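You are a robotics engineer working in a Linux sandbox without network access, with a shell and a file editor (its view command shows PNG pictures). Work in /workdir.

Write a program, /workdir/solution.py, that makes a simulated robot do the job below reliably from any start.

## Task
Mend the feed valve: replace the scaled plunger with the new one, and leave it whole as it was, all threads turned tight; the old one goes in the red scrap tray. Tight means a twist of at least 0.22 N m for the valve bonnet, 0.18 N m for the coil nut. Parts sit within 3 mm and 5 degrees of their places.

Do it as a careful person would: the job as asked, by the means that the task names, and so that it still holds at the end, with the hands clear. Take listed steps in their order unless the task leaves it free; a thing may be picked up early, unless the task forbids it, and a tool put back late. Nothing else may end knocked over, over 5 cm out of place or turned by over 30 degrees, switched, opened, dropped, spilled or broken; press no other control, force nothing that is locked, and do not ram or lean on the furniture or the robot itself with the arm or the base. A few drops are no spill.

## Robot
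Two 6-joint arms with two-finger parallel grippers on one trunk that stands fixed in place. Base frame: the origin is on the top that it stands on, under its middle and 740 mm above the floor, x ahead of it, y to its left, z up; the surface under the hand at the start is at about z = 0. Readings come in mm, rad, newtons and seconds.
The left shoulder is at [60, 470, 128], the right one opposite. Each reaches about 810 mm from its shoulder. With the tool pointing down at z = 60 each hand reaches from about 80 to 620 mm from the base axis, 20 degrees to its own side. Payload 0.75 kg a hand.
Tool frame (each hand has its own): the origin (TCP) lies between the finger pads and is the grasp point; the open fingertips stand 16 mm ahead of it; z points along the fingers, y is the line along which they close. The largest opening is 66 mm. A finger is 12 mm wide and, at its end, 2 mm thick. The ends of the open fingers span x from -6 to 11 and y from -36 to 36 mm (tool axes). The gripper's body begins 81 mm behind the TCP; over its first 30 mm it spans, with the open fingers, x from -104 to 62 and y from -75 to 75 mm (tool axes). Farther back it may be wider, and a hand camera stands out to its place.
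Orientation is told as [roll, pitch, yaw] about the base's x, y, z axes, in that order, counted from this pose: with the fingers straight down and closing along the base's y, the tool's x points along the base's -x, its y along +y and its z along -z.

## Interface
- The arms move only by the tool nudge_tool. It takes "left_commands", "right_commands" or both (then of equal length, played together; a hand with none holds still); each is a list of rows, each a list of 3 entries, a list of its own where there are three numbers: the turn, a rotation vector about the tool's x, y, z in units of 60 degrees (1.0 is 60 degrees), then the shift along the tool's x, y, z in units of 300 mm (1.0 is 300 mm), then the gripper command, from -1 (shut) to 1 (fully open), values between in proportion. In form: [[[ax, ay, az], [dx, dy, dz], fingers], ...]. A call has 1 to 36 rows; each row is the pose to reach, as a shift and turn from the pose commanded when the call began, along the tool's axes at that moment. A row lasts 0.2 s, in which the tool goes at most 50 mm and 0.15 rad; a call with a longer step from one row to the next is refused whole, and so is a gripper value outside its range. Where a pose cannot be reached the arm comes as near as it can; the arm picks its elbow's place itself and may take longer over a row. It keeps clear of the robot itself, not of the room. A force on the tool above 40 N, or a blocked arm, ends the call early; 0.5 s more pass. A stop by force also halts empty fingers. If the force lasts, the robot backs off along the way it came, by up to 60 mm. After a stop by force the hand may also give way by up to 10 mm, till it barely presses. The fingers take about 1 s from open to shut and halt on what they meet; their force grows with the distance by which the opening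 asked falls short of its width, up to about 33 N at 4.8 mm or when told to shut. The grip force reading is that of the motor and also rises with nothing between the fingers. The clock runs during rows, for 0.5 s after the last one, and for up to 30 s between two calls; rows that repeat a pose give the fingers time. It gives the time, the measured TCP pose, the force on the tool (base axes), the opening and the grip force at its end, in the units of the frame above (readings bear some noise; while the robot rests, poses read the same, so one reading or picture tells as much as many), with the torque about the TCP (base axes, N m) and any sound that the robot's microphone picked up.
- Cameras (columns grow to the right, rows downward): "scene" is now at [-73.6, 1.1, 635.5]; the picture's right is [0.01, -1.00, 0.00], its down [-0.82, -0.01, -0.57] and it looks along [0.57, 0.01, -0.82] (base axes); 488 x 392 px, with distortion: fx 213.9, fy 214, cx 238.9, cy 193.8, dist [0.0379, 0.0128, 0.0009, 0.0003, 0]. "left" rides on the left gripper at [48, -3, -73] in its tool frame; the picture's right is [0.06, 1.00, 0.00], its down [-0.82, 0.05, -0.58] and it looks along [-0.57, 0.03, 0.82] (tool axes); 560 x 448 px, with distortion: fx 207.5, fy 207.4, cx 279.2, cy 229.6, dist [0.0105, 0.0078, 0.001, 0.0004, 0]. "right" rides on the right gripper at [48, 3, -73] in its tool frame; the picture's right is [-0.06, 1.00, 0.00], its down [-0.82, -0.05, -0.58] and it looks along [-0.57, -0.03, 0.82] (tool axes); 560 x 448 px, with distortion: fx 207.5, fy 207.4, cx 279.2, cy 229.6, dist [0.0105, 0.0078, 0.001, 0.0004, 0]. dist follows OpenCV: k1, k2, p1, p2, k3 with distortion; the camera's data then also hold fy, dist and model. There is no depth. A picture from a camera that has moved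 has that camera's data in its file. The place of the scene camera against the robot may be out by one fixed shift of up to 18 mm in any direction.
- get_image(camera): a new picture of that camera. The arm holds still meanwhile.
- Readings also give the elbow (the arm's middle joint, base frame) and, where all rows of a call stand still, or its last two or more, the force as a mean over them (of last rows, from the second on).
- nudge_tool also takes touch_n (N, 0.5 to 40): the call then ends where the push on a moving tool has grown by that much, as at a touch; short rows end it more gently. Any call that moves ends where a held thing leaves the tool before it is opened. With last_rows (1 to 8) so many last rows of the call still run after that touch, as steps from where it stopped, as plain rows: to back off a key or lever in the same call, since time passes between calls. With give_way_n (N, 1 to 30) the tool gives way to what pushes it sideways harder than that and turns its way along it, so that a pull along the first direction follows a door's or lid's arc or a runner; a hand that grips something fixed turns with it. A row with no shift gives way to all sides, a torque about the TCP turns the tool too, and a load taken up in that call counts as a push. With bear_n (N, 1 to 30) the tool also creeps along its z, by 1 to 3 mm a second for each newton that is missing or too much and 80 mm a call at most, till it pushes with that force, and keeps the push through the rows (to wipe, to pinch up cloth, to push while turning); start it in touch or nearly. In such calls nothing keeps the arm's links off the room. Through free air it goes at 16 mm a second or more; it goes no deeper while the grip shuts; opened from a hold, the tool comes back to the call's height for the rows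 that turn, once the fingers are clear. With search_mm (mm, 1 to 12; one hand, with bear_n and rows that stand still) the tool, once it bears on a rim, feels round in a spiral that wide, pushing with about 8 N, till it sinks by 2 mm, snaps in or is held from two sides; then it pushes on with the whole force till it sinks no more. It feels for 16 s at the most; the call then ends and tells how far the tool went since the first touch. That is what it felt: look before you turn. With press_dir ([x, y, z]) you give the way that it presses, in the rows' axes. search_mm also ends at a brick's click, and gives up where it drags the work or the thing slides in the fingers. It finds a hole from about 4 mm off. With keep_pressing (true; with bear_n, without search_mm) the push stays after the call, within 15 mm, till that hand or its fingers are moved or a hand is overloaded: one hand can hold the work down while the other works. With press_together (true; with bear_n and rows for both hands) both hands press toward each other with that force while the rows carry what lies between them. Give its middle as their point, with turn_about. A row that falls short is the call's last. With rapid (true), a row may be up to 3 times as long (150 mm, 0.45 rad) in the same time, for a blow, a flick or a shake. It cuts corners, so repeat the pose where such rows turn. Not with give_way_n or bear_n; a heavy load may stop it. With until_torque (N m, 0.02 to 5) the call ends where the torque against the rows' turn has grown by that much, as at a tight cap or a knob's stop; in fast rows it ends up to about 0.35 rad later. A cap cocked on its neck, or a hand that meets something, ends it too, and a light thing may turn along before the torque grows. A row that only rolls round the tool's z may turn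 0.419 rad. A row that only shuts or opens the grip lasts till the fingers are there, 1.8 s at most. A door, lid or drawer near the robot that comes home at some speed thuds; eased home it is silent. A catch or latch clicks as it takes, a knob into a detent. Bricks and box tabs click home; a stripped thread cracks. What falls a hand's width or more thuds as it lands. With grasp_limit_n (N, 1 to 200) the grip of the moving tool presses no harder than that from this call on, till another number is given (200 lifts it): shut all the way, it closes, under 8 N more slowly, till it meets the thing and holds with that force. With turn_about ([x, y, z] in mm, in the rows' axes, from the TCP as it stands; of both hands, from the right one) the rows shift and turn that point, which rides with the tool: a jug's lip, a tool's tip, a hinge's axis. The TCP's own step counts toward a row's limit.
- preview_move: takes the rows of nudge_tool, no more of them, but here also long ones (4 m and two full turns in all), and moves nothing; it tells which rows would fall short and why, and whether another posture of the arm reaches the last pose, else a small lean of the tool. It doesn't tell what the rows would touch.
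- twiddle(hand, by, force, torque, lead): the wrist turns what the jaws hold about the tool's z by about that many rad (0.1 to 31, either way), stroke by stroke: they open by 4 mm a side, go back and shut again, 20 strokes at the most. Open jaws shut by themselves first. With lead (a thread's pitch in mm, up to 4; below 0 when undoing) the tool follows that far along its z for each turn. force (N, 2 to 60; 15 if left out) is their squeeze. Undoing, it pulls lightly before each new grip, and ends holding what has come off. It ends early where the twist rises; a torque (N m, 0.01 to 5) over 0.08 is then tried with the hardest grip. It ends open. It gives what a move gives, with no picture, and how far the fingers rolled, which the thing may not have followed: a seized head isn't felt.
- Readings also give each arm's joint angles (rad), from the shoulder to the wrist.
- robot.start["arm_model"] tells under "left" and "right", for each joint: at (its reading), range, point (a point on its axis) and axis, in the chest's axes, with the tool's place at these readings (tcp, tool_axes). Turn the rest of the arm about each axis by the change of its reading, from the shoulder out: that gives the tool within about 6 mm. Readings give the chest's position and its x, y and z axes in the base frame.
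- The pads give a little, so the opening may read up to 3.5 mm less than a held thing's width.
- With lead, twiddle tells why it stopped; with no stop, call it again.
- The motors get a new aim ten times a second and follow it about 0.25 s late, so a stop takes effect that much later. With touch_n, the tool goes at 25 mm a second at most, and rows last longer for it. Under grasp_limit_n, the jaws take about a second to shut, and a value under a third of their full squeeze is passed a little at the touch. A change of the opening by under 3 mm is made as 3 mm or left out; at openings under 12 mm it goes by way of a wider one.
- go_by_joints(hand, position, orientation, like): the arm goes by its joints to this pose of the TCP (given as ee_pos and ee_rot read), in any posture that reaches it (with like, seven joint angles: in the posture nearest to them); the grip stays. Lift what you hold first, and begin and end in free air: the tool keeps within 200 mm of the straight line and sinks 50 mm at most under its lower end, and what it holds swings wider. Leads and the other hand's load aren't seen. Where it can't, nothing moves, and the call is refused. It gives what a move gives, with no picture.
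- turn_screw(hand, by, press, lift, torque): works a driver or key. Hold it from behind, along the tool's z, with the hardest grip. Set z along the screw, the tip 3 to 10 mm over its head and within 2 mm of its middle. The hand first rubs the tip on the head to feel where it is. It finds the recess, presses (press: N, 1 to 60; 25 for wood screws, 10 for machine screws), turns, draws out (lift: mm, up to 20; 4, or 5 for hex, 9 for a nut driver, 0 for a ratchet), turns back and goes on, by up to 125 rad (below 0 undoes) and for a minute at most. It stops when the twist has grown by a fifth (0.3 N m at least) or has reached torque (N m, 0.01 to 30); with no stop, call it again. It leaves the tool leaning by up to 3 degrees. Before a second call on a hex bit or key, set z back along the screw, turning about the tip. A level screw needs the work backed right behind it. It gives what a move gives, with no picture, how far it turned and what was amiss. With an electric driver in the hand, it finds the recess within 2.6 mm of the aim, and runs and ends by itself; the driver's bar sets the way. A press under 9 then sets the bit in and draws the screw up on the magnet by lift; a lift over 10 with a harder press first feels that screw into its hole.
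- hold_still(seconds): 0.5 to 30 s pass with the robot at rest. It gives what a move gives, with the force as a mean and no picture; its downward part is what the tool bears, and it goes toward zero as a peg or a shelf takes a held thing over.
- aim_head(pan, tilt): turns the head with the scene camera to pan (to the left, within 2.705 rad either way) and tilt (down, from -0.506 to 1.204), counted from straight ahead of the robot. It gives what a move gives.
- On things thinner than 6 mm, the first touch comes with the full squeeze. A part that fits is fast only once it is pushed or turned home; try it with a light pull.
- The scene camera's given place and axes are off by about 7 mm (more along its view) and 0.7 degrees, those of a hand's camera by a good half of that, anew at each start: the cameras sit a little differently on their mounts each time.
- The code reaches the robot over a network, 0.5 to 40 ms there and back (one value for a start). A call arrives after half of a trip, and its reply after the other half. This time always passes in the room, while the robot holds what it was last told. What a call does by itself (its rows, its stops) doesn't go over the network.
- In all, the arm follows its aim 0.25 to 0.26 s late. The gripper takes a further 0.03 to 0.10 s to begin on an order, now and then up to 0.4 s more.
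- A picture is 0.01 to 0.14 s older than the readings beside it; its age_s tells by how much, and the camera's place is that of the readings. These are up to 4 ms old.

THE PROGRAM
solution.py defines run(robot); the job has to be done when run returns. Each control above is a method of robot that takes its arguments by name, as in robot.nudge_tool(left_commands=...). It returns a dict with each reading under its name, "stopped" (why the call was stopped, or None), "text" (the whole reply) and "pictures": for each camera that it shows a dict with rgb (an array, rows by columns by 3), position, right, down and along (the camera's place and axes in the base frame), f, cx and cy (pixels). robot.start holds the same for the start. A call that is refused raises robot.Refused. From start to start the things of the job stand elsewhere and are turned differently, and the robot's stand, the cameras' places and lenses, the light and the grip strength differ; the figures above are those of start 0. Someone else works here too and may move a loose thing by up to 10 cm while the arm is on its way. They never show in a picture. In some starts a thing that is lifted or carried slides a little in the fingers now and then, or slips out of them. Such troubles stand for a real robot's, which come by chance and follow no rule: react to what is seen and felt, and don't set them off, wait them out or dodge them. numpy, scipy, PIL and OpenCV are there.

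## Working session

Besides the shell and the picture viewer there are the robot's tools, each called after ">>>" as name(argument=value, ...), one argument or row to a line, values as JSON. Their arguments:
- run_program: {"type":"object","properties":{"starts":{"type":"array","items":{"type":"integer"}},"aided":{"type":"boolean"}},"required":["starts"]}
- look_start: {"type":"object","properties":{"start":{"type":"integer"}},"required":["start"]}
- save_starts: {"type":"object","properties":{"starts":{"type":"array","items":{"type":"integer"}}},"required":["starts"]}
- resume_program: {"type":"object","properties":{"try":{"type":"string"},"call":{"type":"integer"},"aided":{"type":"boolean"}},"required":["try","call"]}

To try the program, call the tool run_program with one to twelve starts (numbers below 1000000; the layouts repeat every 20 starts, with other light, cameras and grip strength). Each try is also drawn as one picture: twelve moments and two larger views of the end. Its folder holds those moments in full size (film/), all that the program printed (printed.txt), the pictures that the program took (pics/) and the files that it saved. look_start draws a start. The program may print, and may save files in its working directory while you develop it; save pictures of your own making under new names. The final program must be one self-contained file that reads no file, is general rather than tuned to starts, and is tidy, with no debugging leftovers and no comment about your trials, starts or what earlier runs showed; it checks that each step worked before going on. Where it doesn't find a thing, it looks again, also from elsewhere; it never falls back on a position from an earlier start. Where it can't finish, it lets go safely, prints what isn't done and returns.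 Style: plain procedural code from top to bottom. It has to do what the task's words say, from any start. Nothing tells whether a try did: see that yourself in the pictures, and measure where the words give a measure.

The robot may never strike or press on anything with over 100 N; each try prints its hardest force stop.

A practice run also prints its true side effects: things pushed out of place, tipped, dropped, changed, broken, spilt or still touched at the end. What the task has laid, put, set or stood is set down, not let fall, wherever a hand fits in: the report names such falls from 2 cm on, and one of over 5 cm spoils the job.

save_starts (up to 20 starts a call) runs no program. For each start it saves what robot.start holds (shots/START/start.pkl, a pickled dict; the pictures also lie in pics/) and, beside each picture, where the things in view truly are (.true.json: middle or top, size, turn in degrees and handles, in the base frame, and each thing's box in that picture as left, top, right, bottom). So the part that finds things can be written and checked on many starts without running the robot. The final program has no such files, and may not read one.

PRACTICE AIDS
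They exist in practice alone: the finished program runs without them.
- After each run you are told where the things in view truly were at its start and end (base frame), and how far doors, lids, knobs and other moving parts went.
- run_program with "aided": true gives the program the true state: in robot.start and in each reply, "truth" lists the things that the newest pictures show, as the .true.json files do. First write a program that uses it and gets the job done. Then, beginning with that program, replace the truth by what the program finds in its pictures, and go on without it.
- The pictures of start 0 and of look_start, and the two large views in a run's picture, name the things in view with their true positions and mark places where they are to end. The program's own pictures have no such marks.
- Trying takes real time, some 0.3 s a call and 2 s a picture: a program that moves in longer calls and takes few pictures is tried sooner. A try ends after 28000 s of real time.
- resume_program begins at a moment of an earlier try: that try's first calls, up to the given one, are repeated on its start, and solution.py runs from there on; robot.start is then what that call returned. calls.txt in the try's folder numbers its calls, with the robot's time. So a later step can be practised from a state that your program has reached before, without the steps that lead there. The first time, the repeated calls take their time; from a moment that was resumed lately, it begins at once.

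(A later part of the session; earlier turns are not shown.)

```bash
cd /workdir && cat src/60_move.py src/70_handle.py
```

```text
# ---------------------------------------------------------------- moving
# The joints are soft and stick, so each is commanded ahead of its goal, by a
# lead that depends on its load and direction and is corrected as the arm moves.

DROOP = np.array([0, -0.0205, -0.022, 0, 0, 0])
STICK = np.array([0.005, 0.002, 0.004, 0.004, 0.004, 0.007])
STICK_BY_LOAD = np.array([0, 0.010, 0.010, 0, 0, 0])


class Failed(Exception):
    """The job can't go on."""


class Lost(Exception):
    """A part has slipped out of the fingers."""


def leads(arm, q):
    """How far the commands must run ahead for the joints to move down, rest, move up."""
    load = gravity_load(arm, q)
    half = STICK + STICK_BY_LOAD * abs(load)
    low, high = DROOP * abs(load) + np.outer((-1, 1), half) + arm["lead"]
    return np.array([low, (low + high) / 2, high])


def rows_to(arm, targets):
    """The rows that lead from the last command through these commanded joint angles."""
    here, rows = inv(arm["sent"]), []
    for q in targets:
        arm["sent"], arm["aim"] = forward(arm, q)[0], q
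        step = untwist(here @ arm["sent"])
        rows.append([(step[3:] / (math.pi / 3)).tolist(), (step[:3] / 300).tolist(), arm["grip"]])
    return rows


def send(robot, arm, rows, **options):
    """Play these rows. Tells whether they ran to their end."""
    reply = note(robot.nudge_tool(**{arm["hand"] + "_commands": rows}, **options))
    if reply["stopped"] or "search_mm" in options:
        take_command(robot, arm)
    if arm["holds"] and not grips(arm, arm["holds"]):
        raise Lost(arm["holds"])
    return not reply["stopped"]


def command(robot, arm, targets, **options):
    """Send the arm through these commanded joint angles, one per row."""
    return all(send(robot, arm, rows_to(arm, targets[k:k + 36]), **options) for k in range(0, len(targets), 36))


def grips(arm, name):
    return -5 < arm["width"] - PARTS[name]["width"] < 2.5


def take_command(robot, arm, pose=None):
    """Give the arm an absolute command, so that its aim is known."""
    q = arm["q"] if pose is None else joints_for(arm, pose, arm["q"])
    q = q + leads(arm, q)[1]
    M = forward(arm, q)[0]
    angles = Rotation.from_matrix(M[:3, :3] @ DOWN).as_euler("xyz")
    note(robot.go_by_joints(hand=arm["hand"], position=M[:3, 3].tolist(), orientation=angles.tolist(),
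                            like=np.insert(q * arm["signs"], 2, 0.0).tolist()))
    arm["sent"], arm["aim"] = M, q


def follow(robot, arm, path, free=True, **options):
    """Lead the joints along a path of readings. In free air the leads are corrected afterwards."""
    far, way, targets = arm["q"].copy(), np.zeros(6, int), []
    for q in path:
        way = np.where(abs(q - far) > 0.0008, np.sign(q - far), way).astype(int)
        far = np.where((q - far) * way > 0, q, far)
        targets.append(far + leads(arm, far)[way + 1, np.arange(6)])
    if not command(robot, arm, targets, **options):
        return False
    if free:
        short = np.clip(far - arm["q"], -0.01, 0.01) * abs(way)
        arm["lead"] += 0.2 * short * np.array([np.where(way < 0, 1, 0.3), np.where(way > 0, 1, 0.3)])
    return True


def straight_path(arm, q, goal, pace):
    """Joint readings along a straight line to the goal, easing in and out."""
    start = tool_pose(arm, q)
    shift, turn = goal[:3, 3] - start[:3, 3], rotvec(goal[:3, :3] @ start[:3, :3].T)
    span = max(norm(shift) / pace, norm(turn) / 0.1)
    sizes = np.array([0.4] + [1.0] * math.ceil(span - 1.2) + [0.5, 0.2, 0.1]) if span > 0.15 else np.array([0.8, 0.2])
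    path = []
    for u in np.cumsum(sizes) / sizes.sum():
        q = joints_for(arm, frame(start[:3, 3] + u * shift, rot(u * turn) @ start[:3, :3]), q)
        if q is None:
            raise Failed("a pose is out of reach")
        path.append(q)
    return path


def glide(robot, arm, *goals, pace=30.0, free=True, **options):
    path = [arm["q"]]
    for goal in goals:
        path += straight_path(arm, path[-1], goal, pace)
    return follow(robot, arm, path[1:], free, **options)


def settle(robot, arm, goal, within):
    """Correct, with as little motion of the joints as will do, until the tool is at the goal."""
    for _ in range(12):
        M = tool_pose(arm)
        miss = np.r_[goal[:3, 3] - M[:3, 3], rotvec(goal[:3, :3] @ M[:3, :3].T)]
        weights = np.array([1, 1, 0.6, 40, 40, 25])
        if norm(miss[:3]) > 4 or norm(miss[3:5]) > 0.018 or abs(miss[5]) > 0.05:
            glide(robot, arm, goal)
            continue
        if norm(miss[:2]) < within and abs(miss[2]) < 1.6 * within:
            return
        J = true_jacobian(arm, arm["q"]) * weights[:, None]
        step = np.linalg.solve(J.T @ J + np.diag([40, 60, 60, 50, 25, 5]) ** 2, J.T @ (miss * weights))
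        follow(robot, arm, [arm["q"] + step] * 2)


def set_grip(robot, arm, opening):
    """Let the joints rest, then open or shut the fingers."""
    rest = rows_to(arm, [arm["q"] + leads(arm, arm["q"])[1]])[0]
    arm["grip"] = float(np.clip(opening / 33 - 1, -1, 1))
    send(robot, arm, [rest] + [rest[:2] + [arm["grip"]]] * 2)


def roll_to(robot, arm, angle, step=0.4, **options):
    """Turn the wrist to this joint reading, with the other joints at rest."""
    rest, start = arm["aim"][:5], arm["aim"][5]
    count = max(1, math.ceil(abs(angle - start) / step))
    return command(robot, arm, [np.r_[rest, a] for a in np.linspace(start, angle, count + 1)[1:]], **options)


def face(robot, arm, yaw):
    """Roll the wrist until the tool has this yaw."""
    angle = wrap(arm["q"][5] - wrap(yaw - yaw_of(tool_pose(arm))))
    if abs(angle - arm["q"][5]) > 0.3:
        roll_to(robot, arm, np.clip(angle, -2.9, 2.9))


# ---------------------------------------------------------------- keeping clear

def corners(name, pose=None):
    return apply(THINGS[name]["pose"] if pose is None else pose,
                 np.vstack([solid["E"][::3, :3] for solid in THINGS[name]["shape"]]))


def hand_points(opening):
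    """Points on the fingers, the gripper's body and its camera."""
    points = [(x, y, -81) for x in np.linspace(-104, 62, 10) for y in np.linspace(-75, 75, 9)]
    points += [(x, y, -55) for x in (35, 55, 75) for y in (-22, 0, 22)]
    for back in np.linspace(0, 80, 11):
        points += [(x, b * (opening / 2 + y), 16 - back) for x in (-1 - 0.17 * back, 4, 8.6 + 0.22 * back)
                   for y in (0, 2.5 + 0.35 * back) for b in (-1, 1)]
    return np.array(points)


def gap(points, ignore=()):
    """The least distance of these points from the things on the board."""
    least = np.inf
    for name, thing in THINGS.items():
        if name not in ignore and not thing["hand"]:
            P = apply(inv(thing["pose"]), points)
            for solid in thing["shape"][name == "board":]:
                least = min(least, (P @ solid["nrm"].T - solid["off"]).max(1).min())
    return least


def over_all(arm, pose):
    """This tool pose, raised so far that the hand and its load pass over everything."""
    top = max([100] + [corners(name)[:, 2].max() for name, thing in THINGS.items()
                       if name in PARTS and not thing["hand"]])
    low = apply(pose, hand_points(arm["width"]))[:, 2].min()
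    if arm["holds"]:
        low = min(low, corners(arm["holds"], pose @ THINGS[arm["holds"]]["pose"])[:, 2].min() - 4)
    return raised(pose, max(0, top + 13 - low))


def travel(robot, arm, goal):
    """Go up, across and down to the goal."""
    here = tool_pose(arm)
    if norm(goal[:2, 3] - here[:2, 3]) < 8:
        return glide(robot, arm, goal)
    poses = [here, over_all(arm, here), over_all(arm, goal), goal]
    return glide(robot, arm, *[b for a, b in zip(poses, poses[1:]) if norm(untwist(inv(a) @ b)) > 1e-3])


def withdraw(robot, arm):
    """Raise the hand clear of everything and turn its camera to the front."""
    glide(robot, arm, over_all(arm, raised(tool_pose(arm), 5)), pace=12)
    face(robot, arm, 0.0)


# ---------------------------------------------------------------- looking about

def side(arm):
    return 1 if arm["hand"] == "left" else -1


def rest_pose(arm):
    return NOW["base"] @ frame((250, 310 * side(arm), 250), pointing())


def call_in(robot, arm):
    """Send the other arm out of the way."""
    for other in ARMS.values():
        if other is not arm and norm(tool_pose(other)[:3, 3] - rest_pose(other)[:3, 3]) > 40:
            travel(robot, other, rest_pose(other))


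def calibrate(robot, arm):
    """Learn the arm's errors from pictures of the valve, taken in four postures."""
    s = side(arm)
    views = [frame((-40, 130 * s, 200), pointing(0, -0.15)), hovering(arm, (-60, 20 * s, 200)),
             frame((-40, 90 * s, 180), pointing(-s, 0.3)), hovering(arm, (-10, 0, 185))]
    good, mounted = 0, False
    for view in views + views[:2]:
        glide(robot, arm, view)
        cam = snap(robot, arm)
        mounted = mounted or find_fingertips(arm, cam)
        good += take_bearings(arm, cam, wide=not good) or take_bearings(arm, cam, wide=True)
        if good >= 4 and mounted:
            return
    raise Failed(f"the {arm['hand']} hand's camera could not make out the valve")


def lookouts(arm, near):
    """Places from which to look for a thing that was last near this point."""
    offsets = [(10, 0), (70, 60), (70, -60), (-20, 130), (-20, -130), (110, 0), (60, 200), (60, -200)]
    for offset in offsets:
        p = np.r_[np.clip(np.add(near, offset), (-110, -350), (130, 350)), 180]
        if reaching(arm, p)[1] < 0.5 and norm(p[:2] - shoulder(arm)[:2]) > 170:
            yield hovering(arm, p)


def search(robot, arm, name, near):
    """Look from one place after another until the thing is found."""
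    for pose in lookouts(arm, near):
        travel(robot, arm, pose)
        cam = snap(robot, arm)
        take_bearings(arm, cam)
        if spot_tray(arm, cam) if name == "tray" else spot(arm, cam, name, near, 300):
            return
    raise Failed(f"the {name} was not found")


def displacements(name):
    """The ways in which a part may be off its supposed pose: slid down in the fingers, shifted or raised."""
    thing = THINGS[name]
    if thing["hand"]:
        return grid(spread(1, 1), z=np.arange(-40, 6, 0.7))
    if thing["freedom"] == STANDING:
        return grid(spread(12, 1.5), spread(12, 1.5))
    return grid(spread(1, 1), spread(1, 1), np.arange(-9, 30, 1.0))


def support(result, name):
    return result["quality"][name] * result["count"][name]


def examine(arm, cam, name, freedom=None):
    """Fit the part together with the landmarks. Tells whether it is there."""
    thing = THINGS[name]
    usual, thing["freedom"] = thing["freedom"], freedom or thing["freedom"]
    names = [other for other in fixtures(arm) if other != name] + [name]
    result = fit(arm, cam, names, (3, 2, 1.5, 1, 1))
    if result["quality"][name] < 0.8 and result["count"][name]:
        view = view_of(arm, result["errors"], poses_for(arm))
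        M = view[name][1]
        for guess in likeliest(cam, M, outline_in(cam, view, name), M @ displacements(name), 3):
            other = fit(arm, cam, names, (2, 1.5, 1, 1), result["errors"], {name: thing["pose"] @ inv(M) @ guess})
            if (support(other, name) > 1.2 * support(result, name) + 3
                    and other["quality"][name] > result["quality"][name] + 0.12):
                result = other
    thing["freedom"] = usual
    report(arm, cam, result)
    if result["quality"][name] < (0.3 if "plunger" in name else 0.5):
        return False
    accept(arm, result)
    return True


def inspect(robot, arm, name, freedom=None):
    return examine(arm, snap(robot, arm), name, freedom)


# ---------------------------------------------------------------- parts on the board

def grasp_pose(name, R, off=PAD_MIDDLE):
    """The tool pose that has the part's axis this far along the tool's x."""
    return frame(apply(THINGS[name]["pose"], (0, 0, PARTS[name]["grip"])) - R[:, 0] * off, R)


def opening_for(name):
    return min(66, PARTS[name]["width"] + 20)


def grasp_axes(arm, name):
    """Tool axes with which to take an upright part, and with which the hand also reaches the valve."""
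    pose = THINGS[name]["pose"]
    outward, lean = reaching(arm, apply(pose, (0, 0, PARTS[name]["grip"] + 55)))
    if name == "coil":
        return pointing(yaw_of(pose), lean)
    if "plunger" in name:
        lean = max(lean, reaching(arm, (0, 0, 155))[1])
    elif THINGS[name]["freedom"] != STANDING:
        return pointing()

    def cost(yaw):
        room = gap(apply(grasp_pose(name, pointing(yaw, lean)), hand_points(opening_for(name))), [name])
        return abs(yaw - (outward if lean else 0)) + max(0, 10 - room)

    return pointing(min(spread(1.5, 0.25), key=cost), lean)


def squared(name, pose):
    """A part's pose in the tool frame once the pads have centred it and laid it flat against them."""
    grip = frame((0, 0, PARTS[name]["grip"]))
    x, _, z = (pose @ grip)[:3, 3]
    return frame((x, 0, z), rot((0, math.atan2(pose[0, 2], pose[2, 2]), 0))) @ inv(grip)


def take_hold(robot, arm, name):
    """Shut the fingers on the part. Tells whether they have it."""
    set_grip(robot, arm, 0)
    if not grips(arm, name):
        set_grip(robot, arm, opening_for(name))
        return False
    pose = squared(name, inv(tool_pose(arm)) @ THINGS[name]["pose"])
    THINGS[name].update(pose=pose, hand=arm["hand"], freedom=IN_HAND)
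    arm["holds"] = name
    inspect(robot, arm, name, JUST_TAKEN)
    return True


def give_up_hold(arm, pose, freedom):
    THINGS[arm["holds"]].update(pose=pose, hand=None, freedom=freedom)
    arm["holds"] = None


def let_go(robot, arm, pose, freedom):
    """Stop pressing and open the fingers. The part then has this pose."""
    name = arm["holds"]
    give_up_hold(arm, pose, freedom)
    take_command(robot, arm)
    set_grip(robot, arm, PARTS[name]["width"] + 14)


def pick_up(robot, arm, name):
    """Take a part that stands on the board, wherever it is by now."""
    thing = THINGS[name]
    set_grip(robot, arm, opening_for(name))
    for _ in range(6):
        R = grasp_axes(arm, name)
        travel(robot, arm, raised(grasp_pose(name, R), 75 if name == "bonnet" else 55))
        expected = thing["pose"][:2, 3]
        if not spot(arm, snap(robot, arm), name, expected, 130):
            search(robot, arm, name, expected)
            continue
        if norm(thing["pose"][:2, 3] - expected) > 6:
            continue
        R = grasp_axes(arm, name) if name == "coil" else R
        glide(robot, arm, raised(grasp_pose(name, R), 25), grasp_pose(name, R), pace=12)
        if inspect(robot, arm, name):
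            settle(robot, arm, grasp_pose(name, R), 0.9)
            if take_hold(robot, arm, name):
                return
    raise Failed(f"the {name} could not be picked up")


def carrying(arm, base, dz=0.0, yaw=None):
    """The tool pose that holds its part upright in this frame, raised by dz. A round part keeps its turn."""
    name = arm["holds"]
    if yaw is None:
        yaw = 0.0 if name == "coil" else yaw_of(place_of(name))
    return base @ upright(0, 0, dz, yaw) @ inv(THINGS[name]["pose"])


def free_places(arm):
    """Places on the board for the held part, the handiest first."""
    name, home = arm["holds"], shoulder(arm)[:2]
    others = [thing["pose"][:2, 3] for other, thing in THINGS.items()
              if other in PARTS and thing["freedom"] == STANDING]
    cells = [np.array((x, y)) for x in spread(120, 15) for y in spread(375, 15)]
    for xy in sorted(cells, key=lambda xy: norm(xy) + 0.5 * norm(xy - home)):
        if abs(xy[1]) < 125 or not 240 < norm(xy - home) < 530 or any(norm(xy - other) < 85 for other in others):
            continue
        pose = carrying(arm, standing(name, *xy))
        if gap(np.array([[*xy, 18]])) > 48 and gap(apply(pose, hand_points(opening_for(name)))) > 18:
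            yield xy


def set_down(robot, arm, xy, floor=BOARD_TOP):
    """Lower the held part until it stands at this point, let go and rise."""
    name = arm["holds"]
    base = standing(name, *xy, floor=floor)
    glide(robot, arm, carrying(arm, base, 15))
    inspect(robot, arm, name)
    glide(robot, arm, carrying(arm, base, -3), pace=4, free=False)
    P = place_of(name)
    x, y = apply(P, (0, 0, PARTS[name]["bottom"]))[:2]
    let_go(robot, arm, standing(name, x, y, yaw_of(P), floor), STANDING)
    glide(robot, arm, raised(tool_pose(arm), 30), pace=12)


def park(robot, arm):
    """Set the held part on an empty place of the board."""
    name, taken = arm["holds"], []
    for xy in free_places(arm):
        if any(norm(xy - other) < 60 for other in taken):
            continue
        travel(robot, arm, over_all(arm, carrying(arm, standing(name, *xy))))
        if is_bare(arm, snap(robot, arm), xy):
            return set_down(robot, arm, xy)
        taken.append(xy)
        inspect(robot, arm, name)
    raise Failed(f"there is no room on the board for the {name}")


def scrap(robot, arm):
    """Stand the held plunger in the tray."""
    name = arm["holds"]
    for _ in range(4):
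        xy = THINGS["tray"]["pose"][:2, 3]
        travel(robot, arm, over_all(arm, carrying(arm, standing(name, *xy, floor=TRAY_FLOOR))))
        if not spot_tray(arm, snap(robot, arm)):
            search(robot, arm, "tray", xy)
            xy = THINGS["tray"]["pose"][:2, 3]
            travel(robot, arm, over_all(arm, carrying(arm, standing(name, *xy, floor=TRAY_FLOOR))))
        if norm(THINGS["tray"]["pose"][:2, 3] - xy) < 15:
            return set_down(robot, arm, xy, TRAY_FLOOR)
    raise Failed("the tray does not stay in its place")
```

```bash
cd /workdir && cat src/80_job.py dev/hook.py dev/full.py dev/show.py dev/calls.py dev/replay.py
```

```text
# ---------------------------------------------------------------- parts on the valve

STROKE = 2.6


def valve():
    return THINGS["body"]["pose"]


def seated(name):
    return IN_BORE if "plunger" in name else ON_VALVE


def height_of(name):
    """How far the part is above its place in the valve."""
    bottom = PARTS[name]["bottom"]
    return apply(place_of(name), (0, 0, bottom))[2] - bottom


def check_on_valve(robot, arm, name):
    """Look whether the part is on the valve, if need be from higher up too. Returns its height, or None."""
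    thing = THINGS[name]
    for attempt in range(2):
        if attempt:
            withdraw(robot, arm)
            glide(robot, arm, over_all(arm, hovering(arm, (5, 0, 150))))
            for each in ARMS.values():
                allow_shift(each, 5)
            take_bearings(arm, snap(robot, arm), wide=True)
        if inspect(robot, arm, name, IN_BORE if "plunger" in name else ON_AXIS):
            height = height_of(name)
            if height < (1.5 if "turn" in PARTS[name] else 5):
                thing["pose"] = raised(thing["pose"], -height)
            return height_of(name)
    return None


def straddle(robot, arm, name, R):
    """Bring the open fingers down round a part of the valve."""
    set_grip(robot, arm, min(66, PARTS[name]["width"] + 16))
    travel(robot, arm, over_all(arm, grasp_pose(name, R)))
    if check_on_valve(robot, arm, name) is None:
        raise Failed(f"the {name} is not seen on the valve")
    settle(robot, arm, over_all(arm, grasp_pose(name, R)), 1.5)
    glide(robot, arm, grasp_pose(name, R), pace=12)
    inspect(robot, arm, name)
    settle(robot, arm, grasp_pose(name, R), 0.9)


def off_axis(arm):
    return norm(tool_pose(arm)[:2, 3] - valve()[:2, 3])


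def new_stroke(robot, arm, name, height, roll, off=0.0):
    """Open, roll the wrist back and take the threaded part again."""
    part = PARTS[name]
    THINGS[name]["pose"] = raised(valve(), height)
    for attempt in range(3):
        set_grip(robot, arm, part["width"] + 14)
        if attempt or off_axis(arm) > 8 or tool_pose(arm)[2, 2] > -0.997:
            withdraw(robot, arm)
            straddle(robot, arm, name, pointing())
        if off_axis(arm) > 2.5:
            settle(robot, arm, grasp_pose(name, pointing(yaw_of(tool_pose(arm))), 0.0), 2.0)
        roll_to(robot, arm, roll)
        settle(robot, arm, grasp_pose(name, pointing(yaw_of(tool_pose(arm))), off), 1.2)
        set_grip(robot, arm, 0)
        if grips(arm, name):
            return
    raise Failed(f"the fingers do not get a grip on the {name}")


def look_at_thread(robot, arm, name, height):
    """Open, turn the camera to the front and measure how high the part is on its thread."""
    set_grip(robot, arm, PARTS[name]["width"] + 14)
    if off_axis(arm) > 4.5:
        withdraw(robot, arm)
    face(robot, arm, 0.0)
    THINGS[name]["pose"] = raised(valve(), height)
    height = check_on_valve(robot, arm, name)
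    if height is None:
        raise Failed(f"the {name} is not seen on the valve")
    return height


def unscrew(robot, arm, name):
    """Turn the part out until it only rests on the end of its thread."""
    part = PARTS[name]
    height, pitch = min(part["travel"], height_of(name)), part["travel"] / part["turn"]
    for _ in range(3):
        for _ in range(math.ceil(((part["travel"] - height) / pitch + 1.5) / (2 * STROKE))):
            new_stroke(robot, arm, name, height, STROKE)
            if roll_to(robot, arm, STROKE - 0.6, 0.1) and roll_to(robot, arm, -STROKE):
                height = min(part["travel"], height + 2 * STROKE * pitch)
        height = look_at_thread(robot, arm, name, height)
        if height > part["travel"] - 1.5:
            return
    raise Failed(f"the {name} does not come off its thread")


def lift_off(robot, arm, name, R):
    """Take the part between the fingers and draw it up until it is clear. Tells whether it came."""
    part = PARTS[name]
    start, clear = height_of(name), part["entry"] - part["bottom"] + 12
    settle(robot, arm, grasp_pose(name, R), 0.9)
    if not take_hold(robot, arm, name):
        return False
    glide(robot, arm, carrying(arm, valve(), start + 12), pace=3, free=False)
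    if height_of(name) < start + 4:
        let_go(robot, arm, raised(valve(), start), seated(name))
        return False
    for _ in range(3):
        glide(robot, arm, carrying(arm, valve(), max(clear, height_of(name) + 15)), pace=7)
        if inspect(robot, arm, name) and height_of(name) > clear - 6:
            break
    return True


def take_off(robot, arm, name):
    R = grasp_axes(arm, name)
    for _ in range(3):
        straddle(robot, arm, name, R)
        if "turn" in PARTS[name]:
            unscrew(robot, arm, name)
        if lift_off(robot, arm, name, R):
            return
    raise Failed(f"the {name} does not come off")


def lower_in(robot, arm, seat):
    """Lower the held part in short steps. Tells whether it reached the seat's height."""
    name = arm["holds"]
    while True:
        before = height_of(name)
        aim = max(before - 12, seat - 2.5)
        glide(robot, arm, carrying(arm, valve(), aim), pace=3, free=False)
        if aim < seat and height_of(name) < seat + 2:
            return True
        if before - height_of(name) < 0.45 * (before - aim):
            return False


def feel_in(robot, arm):
    """Press the held part lightly on the rim that stops it, and feel round until it sinks."""
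    down = tool_pose(arm)[:3, :3].T @ (0, 0, -1)
    send(robot, arm, rows_to(arm, [arm["aim"]] * 2), bear_n=3, search_mm=3, press_dir=down.tolist())


def put_on(robot, arm):
    """Bring the held part over the valve and lower it onto its seat, or onto the start of its thread."""
    name = arm["holds"]
    part = PARTS[name]
    seat, hover = part.get("travel", 0.0), part["entry"] - part["bottom"] + 4
    outward, lean = reaching(arm, (0, 0, 155))
    yaw = outward if "plunger" in name and lean else 0.0
    glide(robot, arm, over_all(arm, tool_pose(arm)))
    inspect(robot, arm, name)
    travel(robot, arm, over_all(arm, carrying(arm, valve(), hover, yaw)))
    inspect(robot, arm, name)
    for _ in range(4):
        settle(robot, arm, carrying(arm, valve(), hover), 1.0)
        inspect(robot, arm, name)
        settle(robot, arm, carrying(arm, valve(), hover), 0.6)
        arrived = lower_in(robot, arm, seat)
        inspect(robot, arm, name)
        if height_of(name) < seat + (3 if arrived else 1.5):
            return
        feel_in(robot, arm)
        inspect(robot, arm, name)
        if height_of(name) < seat + 3:
            return
        hover = height_of(name) + 5
        glide(robot, arm, carrying(arm, valve(), hover + 2), pace=4)
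    raise Failed(f"the {name} does not go into its place")


def twist_felt(arm):
    return NOW["reply"][arm["hand"] + "_ft_torque"][2]


def screw_down(robot, arm, name, height):
    """Turn the part down its thread until it meets its seat, and return the twist of free turning."""
    part = PARTS[name]
    pitch = part["travel"] / part["turn"]
    left, felt = height / pitch, [0.12]
    for _ in range(24):
        if arm["q"][5] > STROKE - 0.1 or not grips(arm, name) or off_axis(arm) > 3.5:
            new_stroke(robot, arm, name, max(0, left) * pitch - 0.5, -STROKE)
        start, fast = arm["q"][5], left > 2
        end = min(STROKE, start + (left - 1.5 if fast else 1.75))
        free = roll_to(robot, arm, end, 0.25 if fast else 0.05, until_torque=0.1)
        left -= arm["q"][5] - start
        if free and twist_felt(arm) < 0.27:
            felt.append(twist_felt(arm))
        elif left < 0.25 * part["turn"]:
            break
        if left < -2.5 * STROKE:
            break
    return float(np.median(felt))


def tighten(robot, arm, name, idle):
    """Turn on in small steps until the twist is well above that of free turning. Returns the excess."""
    felt, wanted = [idle], 2.1 * PARTS[name]["tight"]
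    new_stroke(robot, arm, name, 0.0, 0.0, PAD_MIDDLE - 1)
    for _ in range(40):
        held = roll_to(robot, arm, arm["aim"][5] + (0.02 if felt[-1] - idle > 0.2 else 0.04))
        felt.append(twist_felt(arm))
        loose = len(felt) > 10 and max(felt) - idle < 0.1
        if min(felt[-2:]) - idle > wanted or loose or not held or off_axis(arm) > 7:
            break
    return max(map(min, zip(felt, felt[1:]))) - idle


def screw_on(robot, arm, name):
    """Turn the part, which rests on the start of its thread, down and tight."""
    height = PARTS[name]["travel"]
    for _ in range(4):
        reached = tighten(robot, arm, name, screw_down(robot, arm, name, height))
        height = look_at_thread(robot, arm, name, 0.0)
        print(f"{name}: twist {reached:.2f} N m, {height:.1f} mm above its place")
        if reached > 1.4 * PARTS[name]["tight"] and height < 3:
            return
    raise Failed(f"the {name} does not turn tight")


def install(robot, arm):
    """Put the held part into its place in the valve."""
    name = arm["holds"]
    put_on(robot, arm)
    if "turn" in PARTS[name]:
        let_go(robot, arm, raised(valve(), PARTS[name]["travel"]), ON_VALVE)
        screw_on(robot, arm, name)
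        return withdraw(robot, arm)
    let_go(robot, arm, upright(*valve()[:2, 3], 0, yaw_of(place_of(name))), seated(name))
    glide(robot, arm, over_all(arm, tool_pose(arm)), pace=12)
    height = check_on_valve(robot, arm, name)
    if height is None or height > 1:
        raise Lost(name)


# ---------------------------------------------------------------- the job

def find_again(robot, arm, name):
    """Look for a part that has slipped out or has not stayed in its place: on the valve, then on the board."""
    last = place_of(name)
    if arm["holds"]:
        give_up_hold(arm, last, STANDING)
    set_grip(robot, arm, opening_for(name))
    withdraw(robot, arm)
    thing = THINGS[name]
    if norm(last[:2, 3]) < 30:
        thing.update(pose=upright(0, 0, PARTS[name].get("travel", 0), yaw_of(last)), freedom=seated(name))
        if check_on_valve(robot, arm, name) is not None:
            return
    thing.update(pose=standing(name, *last[:2, 3], yaw_of(last)), freedom=STANDING)
    search(robot, arm, name, last[:2, 3])


def move_part(robot, arm, name, deliver):
    """Take the part from where it is and deliver it. If it gets lost on the way, begin anew."""
    call_in(robot, arm)
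    for _ in range(4):
        try:
            if THINGS[name]["freedom"] == STANDING:
                pick_up(robot, arm, name)
            else:
                take_off(robot, arm, name)
            return deliver(robot, arm)
        except Lost:
            print(f"the {name} is not where it should be; looking for it")
            find_again(robot, arm, name)
    raise Failed(f"the {name} keeps slipping out")


def get_ready(robot):
    """Find the board, the tray and the new plunger, and calibrate both arms."""
    for hand in ("left", "right"):
        set_up_arm(robot.start, hand)
    note(robot.start)
    NOW["base"] = inv(find_board(robot.start["pictures"]["scene"]))
    add_thing("board", np.eye(4), FIXED)
    add_thing("body", np.eye(4), IN_NEST)
    for name in ("old plunger", "bonnet", "coil", "washer", "nut"):
        add_thing(name, np.eye(4), seated(name))
    for arm in ARMS.values():
        take_command(robot, arm, rest_pose(arm))
    for arm in sorted(ARMS.values(), key=lambda arm: -norm(shoulder(arm))):
        call_in(robot, arm)
        calibrate(robot, arm)
        if arm["hand"] == "left":
            search(robot, arm, "tray", (40, 200))
        else:
            add_thing("new plunger", standing("new plunger", 0, -500), STANDING)
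            search(robot, arm, "new plunger", (-70, -120))


def nearest_arm(*names):
    """The arm that reaches all these things most easily."""
    return min(ARMS.values(), key=lambda arm: max(norm(shoulder(arm)[:2] - place_of(name)[:2, 3]) for name in names))


def mend(robot):
    get_ready(robot)
    arm = nearest_arm("body")
    for name in ("nut", "washer", "coil", "bonnet"):
        move_part(robot, arm, name, park)
    move_part(robot, nearest_arm("body", "tray"), "old plunger", scrap)
    move_part(robot, nearest_arm("body", "new plunger"), "new plunger", install)
    for name in ("bonnet", "coil", "washer", "nut"):
        move_part(robot, arm, name, install)
    travel(robot, arm, rest_pose(arm))


# ================= dev hook
import pickle as _pk, copy as _cp, traceback as _tb, time as _tm
np.set_printoptions(linewidth=200, suppress=True, precision=2)
_LOG = []; _N = [0]; _FITS = []; _IM = [0]
class _Rec:
    def __init__(s, r): s.r = r; s.start = r.start; s.Refused = r.Refused
    def __getattr__(s, n):
        def f(**k):
            r = getattr(s.r, n)(**k); _N[0] += 1
            if n == 'get_image': _IM[0] = _N[0]
            _LOG.append((n, k, {a: b for a, b in r.items() if a != 'pictures'}, {h: (a.get('aim'), a['lead'].copy()) for h, a in ARMS.items()}))
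            if r.get('stopped') and 'torque grew' not in r['stopped']: print('  [%d] STOPPED %s' % (_N[0], r['stopped']))
            for l in r['text'].split('\n'):
                if 'sound' in l or 'heard' in l or 'microph' in l: print('  [%d] %s' % (_N[0], l))
            return r
        return f
def say(*a): print('[%d]' % _N[0], *a)
def report(arm, cam, result):
    view = view_of(arm, result['errors'], result['poses'])
    _FITS.append(dict(n=_IM[0], hand=arm['hand'], cam={k: v for k, v in cam.items() if k not in ('tones', 'maps', 'tints', 'free')},
        view={k: v[1] for k, v in view.items()}, width=arm['width'], quality=result['quality'], count=result['count'], q=arm['q'].copy(),
        arm={k: _cp.deepcopy(v) for k, v in arm.items()}, base=NOW['base'], things={k: {a: b for a, b in v.items() if a != 'shape'} for k, v in THINGS.items()},
        errors=result['errors'], poses=result['poses'],
        dots={k: np.c_[project(cam, apply(view[k][1], O[:, :3])), result['misses'][k], result['matches'][k][2]].astype(np.float32) for k, O in result['outlines'].items()}))
def truth(name):
    r = [l[2] for l in _LOG if 'truth' in l[2]]
    for x in r[::-1]:
        for t in x['truth']:
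            if t['name'] == name and 'centre' in t: return t['centre'], t.get('yaw'), t.get('tilt')
def dev(main):
    def run(robot):
        try: main(_Rec(robot))
        except Failed as e: print('FAILED', e, [f.name for f in _tb.extract_tb(e.__traceback__) if f.name not in ('g','run','main')])
        except Exception: print(_tb.format_exc()[-900:])
        _pk.dump(dict(log=_LOG, fits=_FITS, start=robot.start), open('log.pkl', 'wb'))
    return run
def _wrap(fn,post=None):
    f=globals()[fn]
    def g(*a,**k):
        tag=' '.join([fn]+[x if isinstance(x,str) else x['hand'][0]+('+'+x['holds'] if x.get('holds') else '') for x in a if isinstance(x,str) or (isinstance(x,dict) and 'hand' in x)])
        if post is None: _TR.append('[%d] > %s'%(_N[0],tag))
        r=f(*a,**k)
        if post: _TR.append('[%d] %s = %s %s'%(_N[0],tag,r,post(a)))
        return r
    globals()[fn]=g
_TR=[]
def _q(a): 
    f=_FITS[-1]; return ' '.join('%s %.2f'%(k[:3],v) for k,v in f['quality'].items() if f['count'][k])
def _p(name):
    P=place_of(name); return 'at %s tilt %s'%(apply(P,(0,0,PARTS[name]['bottom'])).round(1),(P[:2,2]*57.3).round(1))+(' inhand %s'%apply(THINGS[name]['pose'],(0,0,PARTS[name]['grip'])).round(1) if THINGS[name]['hand'] else '')
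for _f in ('calibrate','search','pick_up','park','set_down','take_off','unscrew','scrap','put_on','screw_on','install','find_again','withdraw','feel_in'): _wrap(_f)
_wrap('inspect',lambda a:_q(a)+' '+_p(a[2])); _wrap('spot',lambda a:_q(a)+' '+_p(a[2])); _wrap('take_bearings',_q); _wrap('find_fingertips',_q)
_wrap('spot_tray',lambda a:str(THINGS['tray']['pose'][:2,3]) if 'tray' in THINGS else ''); _wrap('is_bare',lambda a:str(a[2]))
_wrap('lower_in',lambda a:_p(a[1]['holds'])); _wrap('take_hold',lambda a:str(a[1]['width'])); _wrap('screw_down',lambda a:''); _wrap('tighten',lambda a:'')
def _miss(a):
    M=tool_pose(a[1]); return str((a[2][:3,3]-M[:3,3]).round(1))
_wrap('settle',_miss); _wrap('check_on_valve',lambda a:'')
def main(robot):
    try: mend(robot)
    finally: open('trace.txt','w').write('\n'.join(_TR)+'\n')
run=dev(main)
import sys; sys.path.insert(0,'/workdir/dev')
from geo import *
def show(f,name=None,half=70,scale=4):
    names=[k for k in f['quality'] if k!='tips']
    name=name or names[-1]
    shp=lambda k: SHAPES[k]
    M=f['view'][name]; z=PARTS[name]['grip']-15 if name in PARTS else 60
    c=project(f['cam'],apply(M,(0,0,z)))
    x0,y0=int(c[0]-half),int(c[1]-half)
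    im=Image.fromarray(f['cam']['rgb']).crop((x0,y0,x0+2*half,y0+2*half)).resize((int(2*half*scale),)*2,Image.BICUBIC); raw=im.copy(); d=ImageDraw.Draw(im)
    for k,D in f['dots'].items():
        for u,v,m,w in D:
            x,y=(u-x0+.5)*scale,(v-y0+.5)*scale
            col=(0,255,0) if abs(m)<.8 and w>.5 else (255,255,0) if abs(m)<.8 else (255,0,0)
            if k!=name: col=tuple(c//2+(60 if i==2 else 0) for i,c in enumerate(col))
            d.ellipse((x-1,y-1,x+1,y+1),fill=col)
    im=im.rotate(180); ImageDraw.Draw(im).text((3,3),'%d %s %.2f'%(f['n'],name,f['quality'].get(name,0)),fill=(255,255,0)); return im,raw.rotate(180)
if __name__=='__main__':
    import argparse
    a=argparse.ArgumentParser();a.add_argument('run');a.add_argument('n',nargs='+',type=int);a.add_argument('--half',type=int,default=60);a.add_argument('-s',type=float,default=4);a.add_argument('--raw',action='store_true');a.add_argument('-c',type=int,default=3);a.add_argument('--name')
    a=a.parse_args(); F=fits(a.run); ims=[]
    for n in a.n:
        f=[f for f in F if f['n']==n][-1]; im,raw=show(f,a.name,a.half,a.s); ims+= [im,raw] if a.raw else [im]
    sheet(ims,a.c)
import sys,pickle,numpy as np
np.set_printoptions(linewidth=220,suppress=True,precision=2)
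L=pickle.load(open('/workdir/runs/%s/log.pkl'%sys.argv[1],'rb'))['log']
a,b=int(sys.argv[2]),int(sys.argv[3])
last='right'
for i,(n,k,r,x) in enumerate(L,1):
    h=k.get('hand') or k.get('camera') or ('left' if 'left_commands' in k else 'right' if 'right_commands' in k else last); last=h
    if not a<=i<=b: continue
    if n=='get_image': print(i,'image',h); continue
    rows=k.get(h+'_commands'); d=''
    if rows: d='%dr t%s s%s g%.2f'%(len(rows),np.round(np.array(rows[-1][0])*1.047,2),np.round(np.array(rows[-1][1])*300,1),rows[-1][2])
    print(i,n[:5],h[0],d,'| t%.0f'%r['clock'],'p',np.array(r[h+'_ee_pos']),'q6 %.2f'%r[h+'_joint angles'][-1],'F',np.round(r[h+'_contact_force']),'T%.2f'%r[h+'_ft_torque'][2],'w',r[h+'_grip_width'],r[h+'_grasp_force'],(r.get('stopped') or '')[:60])
"""restore the program's state as it was at a logged fit"""
import sys,copy; sys.path.insert(0,'/workdir/dev')
from show import *
def restore(f):
    sol.THINGS.clear(); sol.ARMS.clear()
    for k,v in f['things'].items(): sol.THINGS[k]=dict(copy.deepcopy(v),shape=sol.SHAPES[k])
    arm=copy.deepcopy(f['arm']); sol.ARMS[arm['hand']]=arm; sol.NOW['base']=f['base']
    sol.NOW['fingers'],sol.NOW['tips']=finger_shape(arm['width'],whole=True),finger_shape(arm['width'])
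    cam=prepare({k:v for k,v in f['cam'].items() if k not in('tints','free','wood')}); return arm,cam
```

```bash
cd /workdir && sed -n '/take_off l nut/,/\[15[0-9]\]/p' runs/034_start18/trace.txt | head -70; python3 dev/calls.py 034_start18 72 125 | cut -c1-200; ls runs/034_start18 runs/034_start18/pics | head -60
```

```text
[23] > take_off l nut
[26] inspect l nut = True boa 0.62 bod 0.81 bon 0.95 coi 0.92 was 0.85 nut 0.87 at [ -0.1   0.2 129.9] tilt [-0.  0.]
[26] check_on_valve l nut = 0.0 
[26] settle l = None [-0.2 -0.2 -0.1]
[28] inspect l nut = True boa 0.66 bod 0.77 bon 0.83 coi 0.95 was 0.92 nut 0.93 at [ -0.1   0.2 129.7] tilt [-0.  0.]
[29] settle l = None [ 0.5 -0.4  0.3]
[29] > unscrew l nut
[31] settle l = None [-0.2 -0.4  0.9]
[33] settle l = None [0.1 0.5 0.3]
[40] settle l = None [-0.3  1.  -0. ]
[46] settle l = None [ 0.3  0.5 -0.1]
[51] settle l = None [-0.7 -0.2 -0.9]
[57] settle l = None [ 0.4 -0.7  0.4]
[62] settle l = None [-0.  -1.   0.2]
[67] settle l = None [ 0.1  0.8 -1. ]
[72] settle l = None [ 0.1  0.4 -1.4]
[78] inspect l nut = True boa 0.78 bod 0.82 coi 0.98 was 0.89 nut 0.96 at [ -0.   -0.1 136.9] tilt [ 0. -0.]
[78] check_on_valve l nut = 7.195745970855626 
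[79] settle l = None [ 0.   0.1 -1. ]
[81] inspect l+nut nut = True boa 0.64 bod 0.79 coi 0.95 was 1.00 nut 0.99 at [  0.4  -0.  136.8] tilt [-0.1  0. ] inhand [3.2 0.1 1. ]
[81] take_hold l nut = True 26.7
[84] > find_again l+nut nut
[85] > withdraw l
[87] inspect l nut = True boa 0.65 bod 0.77 coi 0.83 was 0.95 nut 0.96 at [ -0.    0.2 137.3] tilt [-0.  0.]
[87] check_on_valve l nut = 7.602100747234118 
[87] > take_off l nut
[90] inspect l nut = True boa 0.65 bod 0.78 coi 0.88 was 0.89 nut 1.00 at [ -0.1   0.2 137.1] tilt [-0.  0.]
[90] check_on_valve l nut = 7.432530001684796 
[90] settle l = None [-0.7  0.8 -1.9]
[92] inspect l nut = True boa 0.67 bod 0.80 coi 0.91 was 1.00 nut 0.96 at [ -0.2   0.3 137.1] tilt [-0.  0.]
[98] settle l = None [-0.3 -0.8  0.6]
[98] > unscrew l nut
[100] settle l = None [ 0.1  1.5 -0.3]
[103] settle l = None [-0.2 -0.  -0.2]
[109] inspect l nut = True boa 0.67 bod 0.77 coi 0.22 was 0.87 nut 0.96 at [ -0.    0.2 138.1] tilt [0. 0.]
[109] check_on_valve l nut = 8.373015705534272 
[111] settle l = None [ 0.2  0.2 -0.8]
[113] inspect l+nut nut = True boa 0.63 bod 0.72 coi 0.26 was 0.97 nut 0.95 at [  0.    0.2 138.1] tilt [-0.1  0.2] inhand [3.9 0.1 0.5]
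[113] take_hold l nut = True 26.6
[116] inspect l+nut nut = True boa 0.60 bod 0.78 coi 0.40 was 0.69 nut 0.96 at [ -1.2  -0.2 165.5] tilt [0.3 0.2] inhand [3.9 0.1 0.5]
[116] > park l+nut
[118] is_bare l+nut = True [-60 135]
[118] > set_down l+nut
[120] inspect l+nut nut = True boa 0.86 bod 0.45 nut 0.96 at [-60.9 134.6  26.8] tilt [-0.1  0.1] inhand [3.9 0.1 0.2]
[124] > take_off l washer
[127] inspect l washer = True boa 0.68 bod 0.71 bon 0.67 coi 0.34 was 0.96 at [ -0.4   0.7 124.5] tilt [-0.  0.]
[127] check_on_valve l washer = 0.0 
[127] settle l = None [-0.5 -0.1 -0. ]
[129] inspect l washer = True boa 0.66 bod 0.75 bon 0.74 coi 0.37 was 0.55 at [ -0.3   0.8 121.9] tilt [-0.  0.]
[132] settle l = None [-0.  -0.1  0.1]
[132] settle l = None [-0.  -0.1  0.1]
[134] take_hold l washer = False 56.4
[137] inspect l washer = True boa 0.70 bod 0.78 bon 0.67 coi 0.72 was 0.93 at [ -0.2   0.5 124.8] tilt [-0.  0.]
[137] check_on_valve l washer = 0.0 
[137] settle l = None [-0.5 -0.7  1. ]
[139] inspect l washer = True boa 0.67 bod 0.76 bon 0.91 coi 0.62 was 0.64 at [  0.1   0.5 121.9] tilt [-0.  0.]
[139] settle l = None [0.2 0.7 0.5]
[139] settle l = None [0.2 0.7 0.5]
[141] take_hold l washer = False 56.4
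[144] inspect l washer = True boa 0.64 bod 0.78 bon 0.66 coi 0.75 was 0.98 at [ -0.1   0.2 124.1] tilt [-0.  0.]
[144] check_on_valve l washer = 0.0 
[144] settle l = None [-0.1  0.5 -0.8]
[146] inspect l washer = True boa 0.63 bod 0.76 bon 0.90 coi 0.71 was 0.75 at [  0.    0.2 121.9] tilt [-0.  0.]
[146] settle l = None [-0.2  0.4 -0.5]
[146] settle l = None [-0.2  0.4 -0.5]
[148] inspect l+washer washer = True boa 0.65 bod 0.72 bon 0.88 coi 0.48 was 0.79 at [ -0.8   0.2 123.3] tilt [-0.1  0.4] inhand [5.9 0.2 0.2]
[148] take_hold l washer = True 33.3
[151] inspect l+washer washer = True boa 0.61 bod 0.76 coi 0.55 was 1.00 at [ -0.5   0.4 154.5] tilt [ 0.  -0.1] inhand [ 6.   0.1 -0.3]
72 nudge l 13r t[-0.   -0.   -1.09] s[ 0.1  0.1 -0. ] g0.28 | t133 p [357.8  82.5 157. ] q6 -2.59 F [ 1. -2. -1.] T0.10 w 41.9 0.1 
73 nudge l 3r t[-0.    0.   -0.01] s[ 0.2  0.1 -0.9] g-1.00 | t134 p [357.8  82.9 157.1] q6 -2.59 F [-1.  1.  0.] T-0.11 w 26.8 32.0 
74 nudge l 6r t[-0.   -0.   -0.59] s[ 0.  0. -0.] g-1.00 | t136 p [357.9  83.  157.2] q6 -2.01 F [ 1. -2.  1.] T-0.10 w 26.8 32.1 
75 nudge l 12r t[0.   0.   1.68] s[ 0.1 -0.1 -0. ] g-1.00 | t139 p [357.9  82.5 157.4] q6 2.59 F [ 4. -5.  4.] T-0.08 w 26.8 31.4 
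76 nudge l 3r t[-0.    0.    0.01] s[ 0.1  0.2 -0.5] g0.28 | t140 p [357.7  82.4 157.5] q6 2.59 F [-2.  2. -2.] T0.05 w 41.9 0.0 
77 nudge l 5r t[0.   0.   1.74] s[ 0.1 -0.1 -0. ] g0.28 | t142 p [357.9  81.9 157.5] q6 0.86 F [ 3. -3. -0.] T0.12 w 41.9 0.0 
78 image left
79 nudge l 4r t[-0.01  0.02 -0.  ] s[-6.2  0.8  5.1] g0.28 | t144 p [361.5  82.5 156.4] q6 0.84 F [-7.  8. -3.] T0.10 w 41.9 0.1 
80 nudge l 3r t[ 0.   -0.01  0.  ] s[ 2.3 -0.3 -4.4] g-1.00 | t145 p [361.5  82.7 156.4] q6 0.84 F [ 3. -4.  2.] T0.04 w 26.7 32.5 
81 image left
82 nudge l 7r t[ 0.01 -0.01 -0.01] s[  0.7   0.2 -20.1] g-1.00 | t147 p [360.1  82.8 167. ] q6 0.84 F [ 1. -1. -4.] T-0.07 w 26.7 31.6 
83 nudge l 5r t[-0.02  0.01 -0.01] s[-1.7  0.1 -1.9] g-1.00 | t149 p [361.  83. 183.] q6 0.85 F [-3.  4. -2.] T0.00 w 0.0 22.2 stopped in row 5 (left hand): the held thing left the tool; 
84 go_by l  | t150 p [360.2  84.1 183.6] q6 0.85 F [-4.  6. -4.] T-0.05 w 0.0 22.0 
85 nudge l 3r t[-0.01  0.   -0.  ] s[0.6 0.7 0.1] g0.46 | t151 p [359.9  84.  183.8] q6 0.85 F [-0.  2. -1.] T0.02 w 48.3 0.1 
86 nudge l 5r t[-0.    0.01 -0.  ] s[ -0.8  -0.6 -19.4] g0.46 | t153 p [360.   84.1 206.8] q6 0.85 F [-7.  8. -4.] T-0.02 w 48.3 0.1 
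87 image left
88 nudge l 3r t[ 0.01 -0.01 -0.  ] s[ 1.   1.6 -3.8] g0.34 | t154 p [359.7  84.1 207. ] q6 0.85 F [ 2. -0. -1.] T0.03 w 44.2 0.0 
89 nudge l 4r t[ 0.01 -0.02  0.01] s[-1.  -0.7 23.1] g0.34 | t156 p [362.1  82.1 181.3] q6 0.84 F [  6. -10.   3.] T0.05 w 44.2 0.2 
90 image left
91 nudge l 5r t[0.   0.01 0.  ] s[ 1.7 -1.2 23.6] g0.34 | t157 p [361.6  82.2 157.8] q6 0.84 F [ 6. -7.  1.] T0.07 w 44.2 0.0 
92 image left
93 nudge l 2r t[-0.03  0.02 -0.01] s[ 0.2  1.2 12.3] g0.34 | t158 p [360.3  84.4 154.2] q6 0.84 F [-1.  2.  1.] T-0.12 w 44.2 0.0 
94 nudge l 2r t[ 0.04 -0.03  0.01] s[ -2.5  -2.2 -16.5] g0.34 | t159 p [362.1  83.1 155.5] q6 0.84 F [ 0. -1. -4.] T0.10 w 44.2 0.2 
95 nudge l 2r t[-0.01  0.01 -0.  ] s[2.  1.8 2. ] g0.34 | t160 p [360.9  84.6 157.7] q6 0.84 F [-1.  0. -2.] T-0.01 w 44.2 0.0 
96 nudge l 2r t[-0.01  0.01 -0.01] s[-1.  -1.7 11.8] g0.34 | t161 p [360.7  83.6 154. ] q6 0.84 F [-6.  9. -3.] T-0.11 w 44.2 0.0 
97 nudge l 2r t[ 0.01 -0.02  0.01] s[  0.2   1.2 -11.4] g0.34 | t162 p [361.7  83.3 154.5] q6 0.84 F [ 1. -2. -3.] T0.03 w 44.2 0.1 
98 nudge l 2r t[-0.    0.   -0.01] s[ 0.9  0.6 -0.5] g0.34 | t163 p [361.2  84.  155.1] q6 0.84 F [ 3. -4. -2.] T-0.07 w 44.2 0.2 
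99 nudge l 3r t[-0.01  0.    0.  ] s[-1.   0.2  6.2] g0.28 | t164 p [361.7  83.8 155.2] q6 0.84 F [-0.  0. -1.] T-0.01 w 41.2 0.0 
100 nudge l 2r t[ 0.02 -0.    0.  ] s[ 7.3 -2.  -4.1] g0.28 | t165 p [357.4  82.  156. ] q6 0.85 F [ 8. -9.  2.] T-0.07 w 41.2 0.0 
101 nudge l 9r t[-0.   -0.   -2.83] s[ 0.2 -0.  -0. ] g0.28 | t168 p [356.   82.9 156.3] q6 -2.59 F [ 5. -7.  1.] T0.06 w 41.2 0.0 
102 nudge l 2r t[ 0.01 -0.01 -0.01] s[ 5.  -4.7  9.5] g0.28 | t168 p [358.2  83.  156.3] q6 -2.60 F [ 2. -2.  3.] T-0.04 w 41.2 0.0 
103 nudge l 2r t[-0. -0. -0.] s[-2.   2.4 -0.2] g0.28 | t169 p [357.8  83.7 155.1] q6 -2.59 F [-2.  5. -1.] T-0.07 w 41.2 0.1 
104 nudge l 3r t[-0.01  0.01  0.01] s[ 0.1 -0.1 -5.9] g-1.00 | t171 p [357.6  83.1 155.3] q6 -2.59 F [ 4. -4.  0.] T-0.01 w 26.8 32.6 
105 nudge l 6r t[-0.   -0.   -0.59] s[ 0.  0. -0.] g-1.00 | t173 p [357.7  83.  155.4] q6 -2.02 F [ 2. -2. -1.] T-0.30 w 26.2 32.1 
106 nudge l 12r t[0.   0.   1.68] s[ 0.1 -0.1 -0. ] g-1.00 | t176 p [357.7  83.  156.7] q6 2.58 F [ 2. -2.  1.] T-0.13 w 26.2 31.9 
107 nudge l 3r t[0.   0.   0.02] s[ 0.4 -0.1 -0.5] g0.28 | t177 p [357.6  82.8 156.9] q6 2.59 F [-2.  3. -2.] T0.07 w 42.3 0.1 
108 nudge l 5r t[0.   0.   1.74] s[ 0.1 -0.1 -0. ] g0.28 | t178 p [358.8  82.7 156.9] q6 0.86 F [ 1. -2.  0.] T0.05 w 42.3 0.0 
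109 image left
110 nudge l 2r t[ 0.  0. -0.] s[-5.8  0.   3.6] g0.28 | t180 p [361.1  83.  156.9] q6 0.84 F [-6.  7. -2.] T0.06 w 42.3 0.1 
111 nudge l 4r t[-0.01  0.01  0.  ] s[ 0.1  0.1 -0.1] g0.28 | t181 p [361.1  83.2 157.2] q6 0.84 F [-6.  8. -3.] T0.11 w 42.3 0.1 
112 nudge l 3r t[ 0.01 -0.01  0.  ] s[ 2.7 -0.2 -4.3] g-1.00 | t182 p [361.6  83.1 157.2] q6 0.84 F [ 4. -3.  2.] T-0.02 w 26.6 32.5 
113 image left
114 nudge l 7r t[-0.01  0.   -0.01] s[ 0.3 -2.4 -8.1] g-1.00 | t184 p [361.3  82.6 168.5] q6 0.85 F [-7.  9. -5.] T-0.11 w 26.6 32.1 
115 nudge l 5r t[ 0.01 -0.   -0.02] s[ -2.7   3.8 -20.3] g-1.00 | t186 p [360.8  82.4 184.6] q6 0.86 F [-4.  5. -5.] T-0.10 w 26.6 31.8 
116 image left
117 nudge l 8r t[-0.01 -0.    0.02] s[ 65.9 135.4  12.3] g-1.00 | t188 p [303.5 219.6 175.5] q6 0.76 F [ 4. -6.  1.] T0.08 w 26.6 32.2 
118 image left
119 nudge l 8r t[-0.01  0.02  0.01] s[  8.   -6.4 136.1] g-1.00 | t191 p [300.1 218.1  45.5] q6 0.77 F [ 2. -1.  2.] T-0.04 w 26.6 32.1 
120 image left
121 nudge l 8r t[-0. -0.  0.] s[-2.4  2.6 18.3] g-1.00 | t193 p [301.2 218.   30.6] q6 0.77 F [-2. -2. 13.] T0.08 w 26.6 32.0 
122 go_by l  | t194 p [301.2 217.9  30.6] q6 0.77 F [ 1. -2.  3.] T0.03 w 26.6 31.9 
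123 nudge l 3r t[-0.  0.  0.] s[0. 0. 0.] g0.28 | t195 p [301.5 217.6  30.6] q6 0.77 F [ 2. -2. -0.] T0.01 w 42.6 0.1 
124 nudge l 6r t[ 0.01 -0.01 -0.  ] s[ -3.3  -1.6 -35.4] g0.28 | t197 p [301.5 217.9  60.9] q6 0.76 F [-1. -0. -4.] T0.02 w 42.6 0.1 
125 nudge l 3r t[-0.01  0.01  0.  ] s[2.4 1.6 4.5] g0.58 | t198 p [301.8 217.6  61. ] q6 0.76 F [ 1.  1. -1.] T-0.02 w 51.6 0.0 
runs/034_start18:
calls.txt
film
film.png
log.pkl
pics
printed.txt
solution.py
trace.txt

runs/034_start18/pics:
000_left.json
000_left.png
000_right.json
000_right.png
000_scene.json
000_scene.png
005_right.json
005_right.png
007_right.json
007_right.png
010_right.json
010_right.png
012_right.json
012_right.png
015_right.json
015_right.png
019_left.json
019_left.png
021_left.json
021_left.png
024_left.json
024_left.png
026_left.json
026_left.png
029_left.json
029_left.png
032_left.json
032_left.png
035_left.json
035_left.png
099_left.json
099_left.png
102_left.json
102_left.png
109_left.json
109_left.png
113_left.json
113_left.png
115_left.json
115_left.png
134_left.json
134_left.png
138_left.json
138_left.png
142_left.json
142_left.png
144_left.json
144_left.png
146_left.json
```

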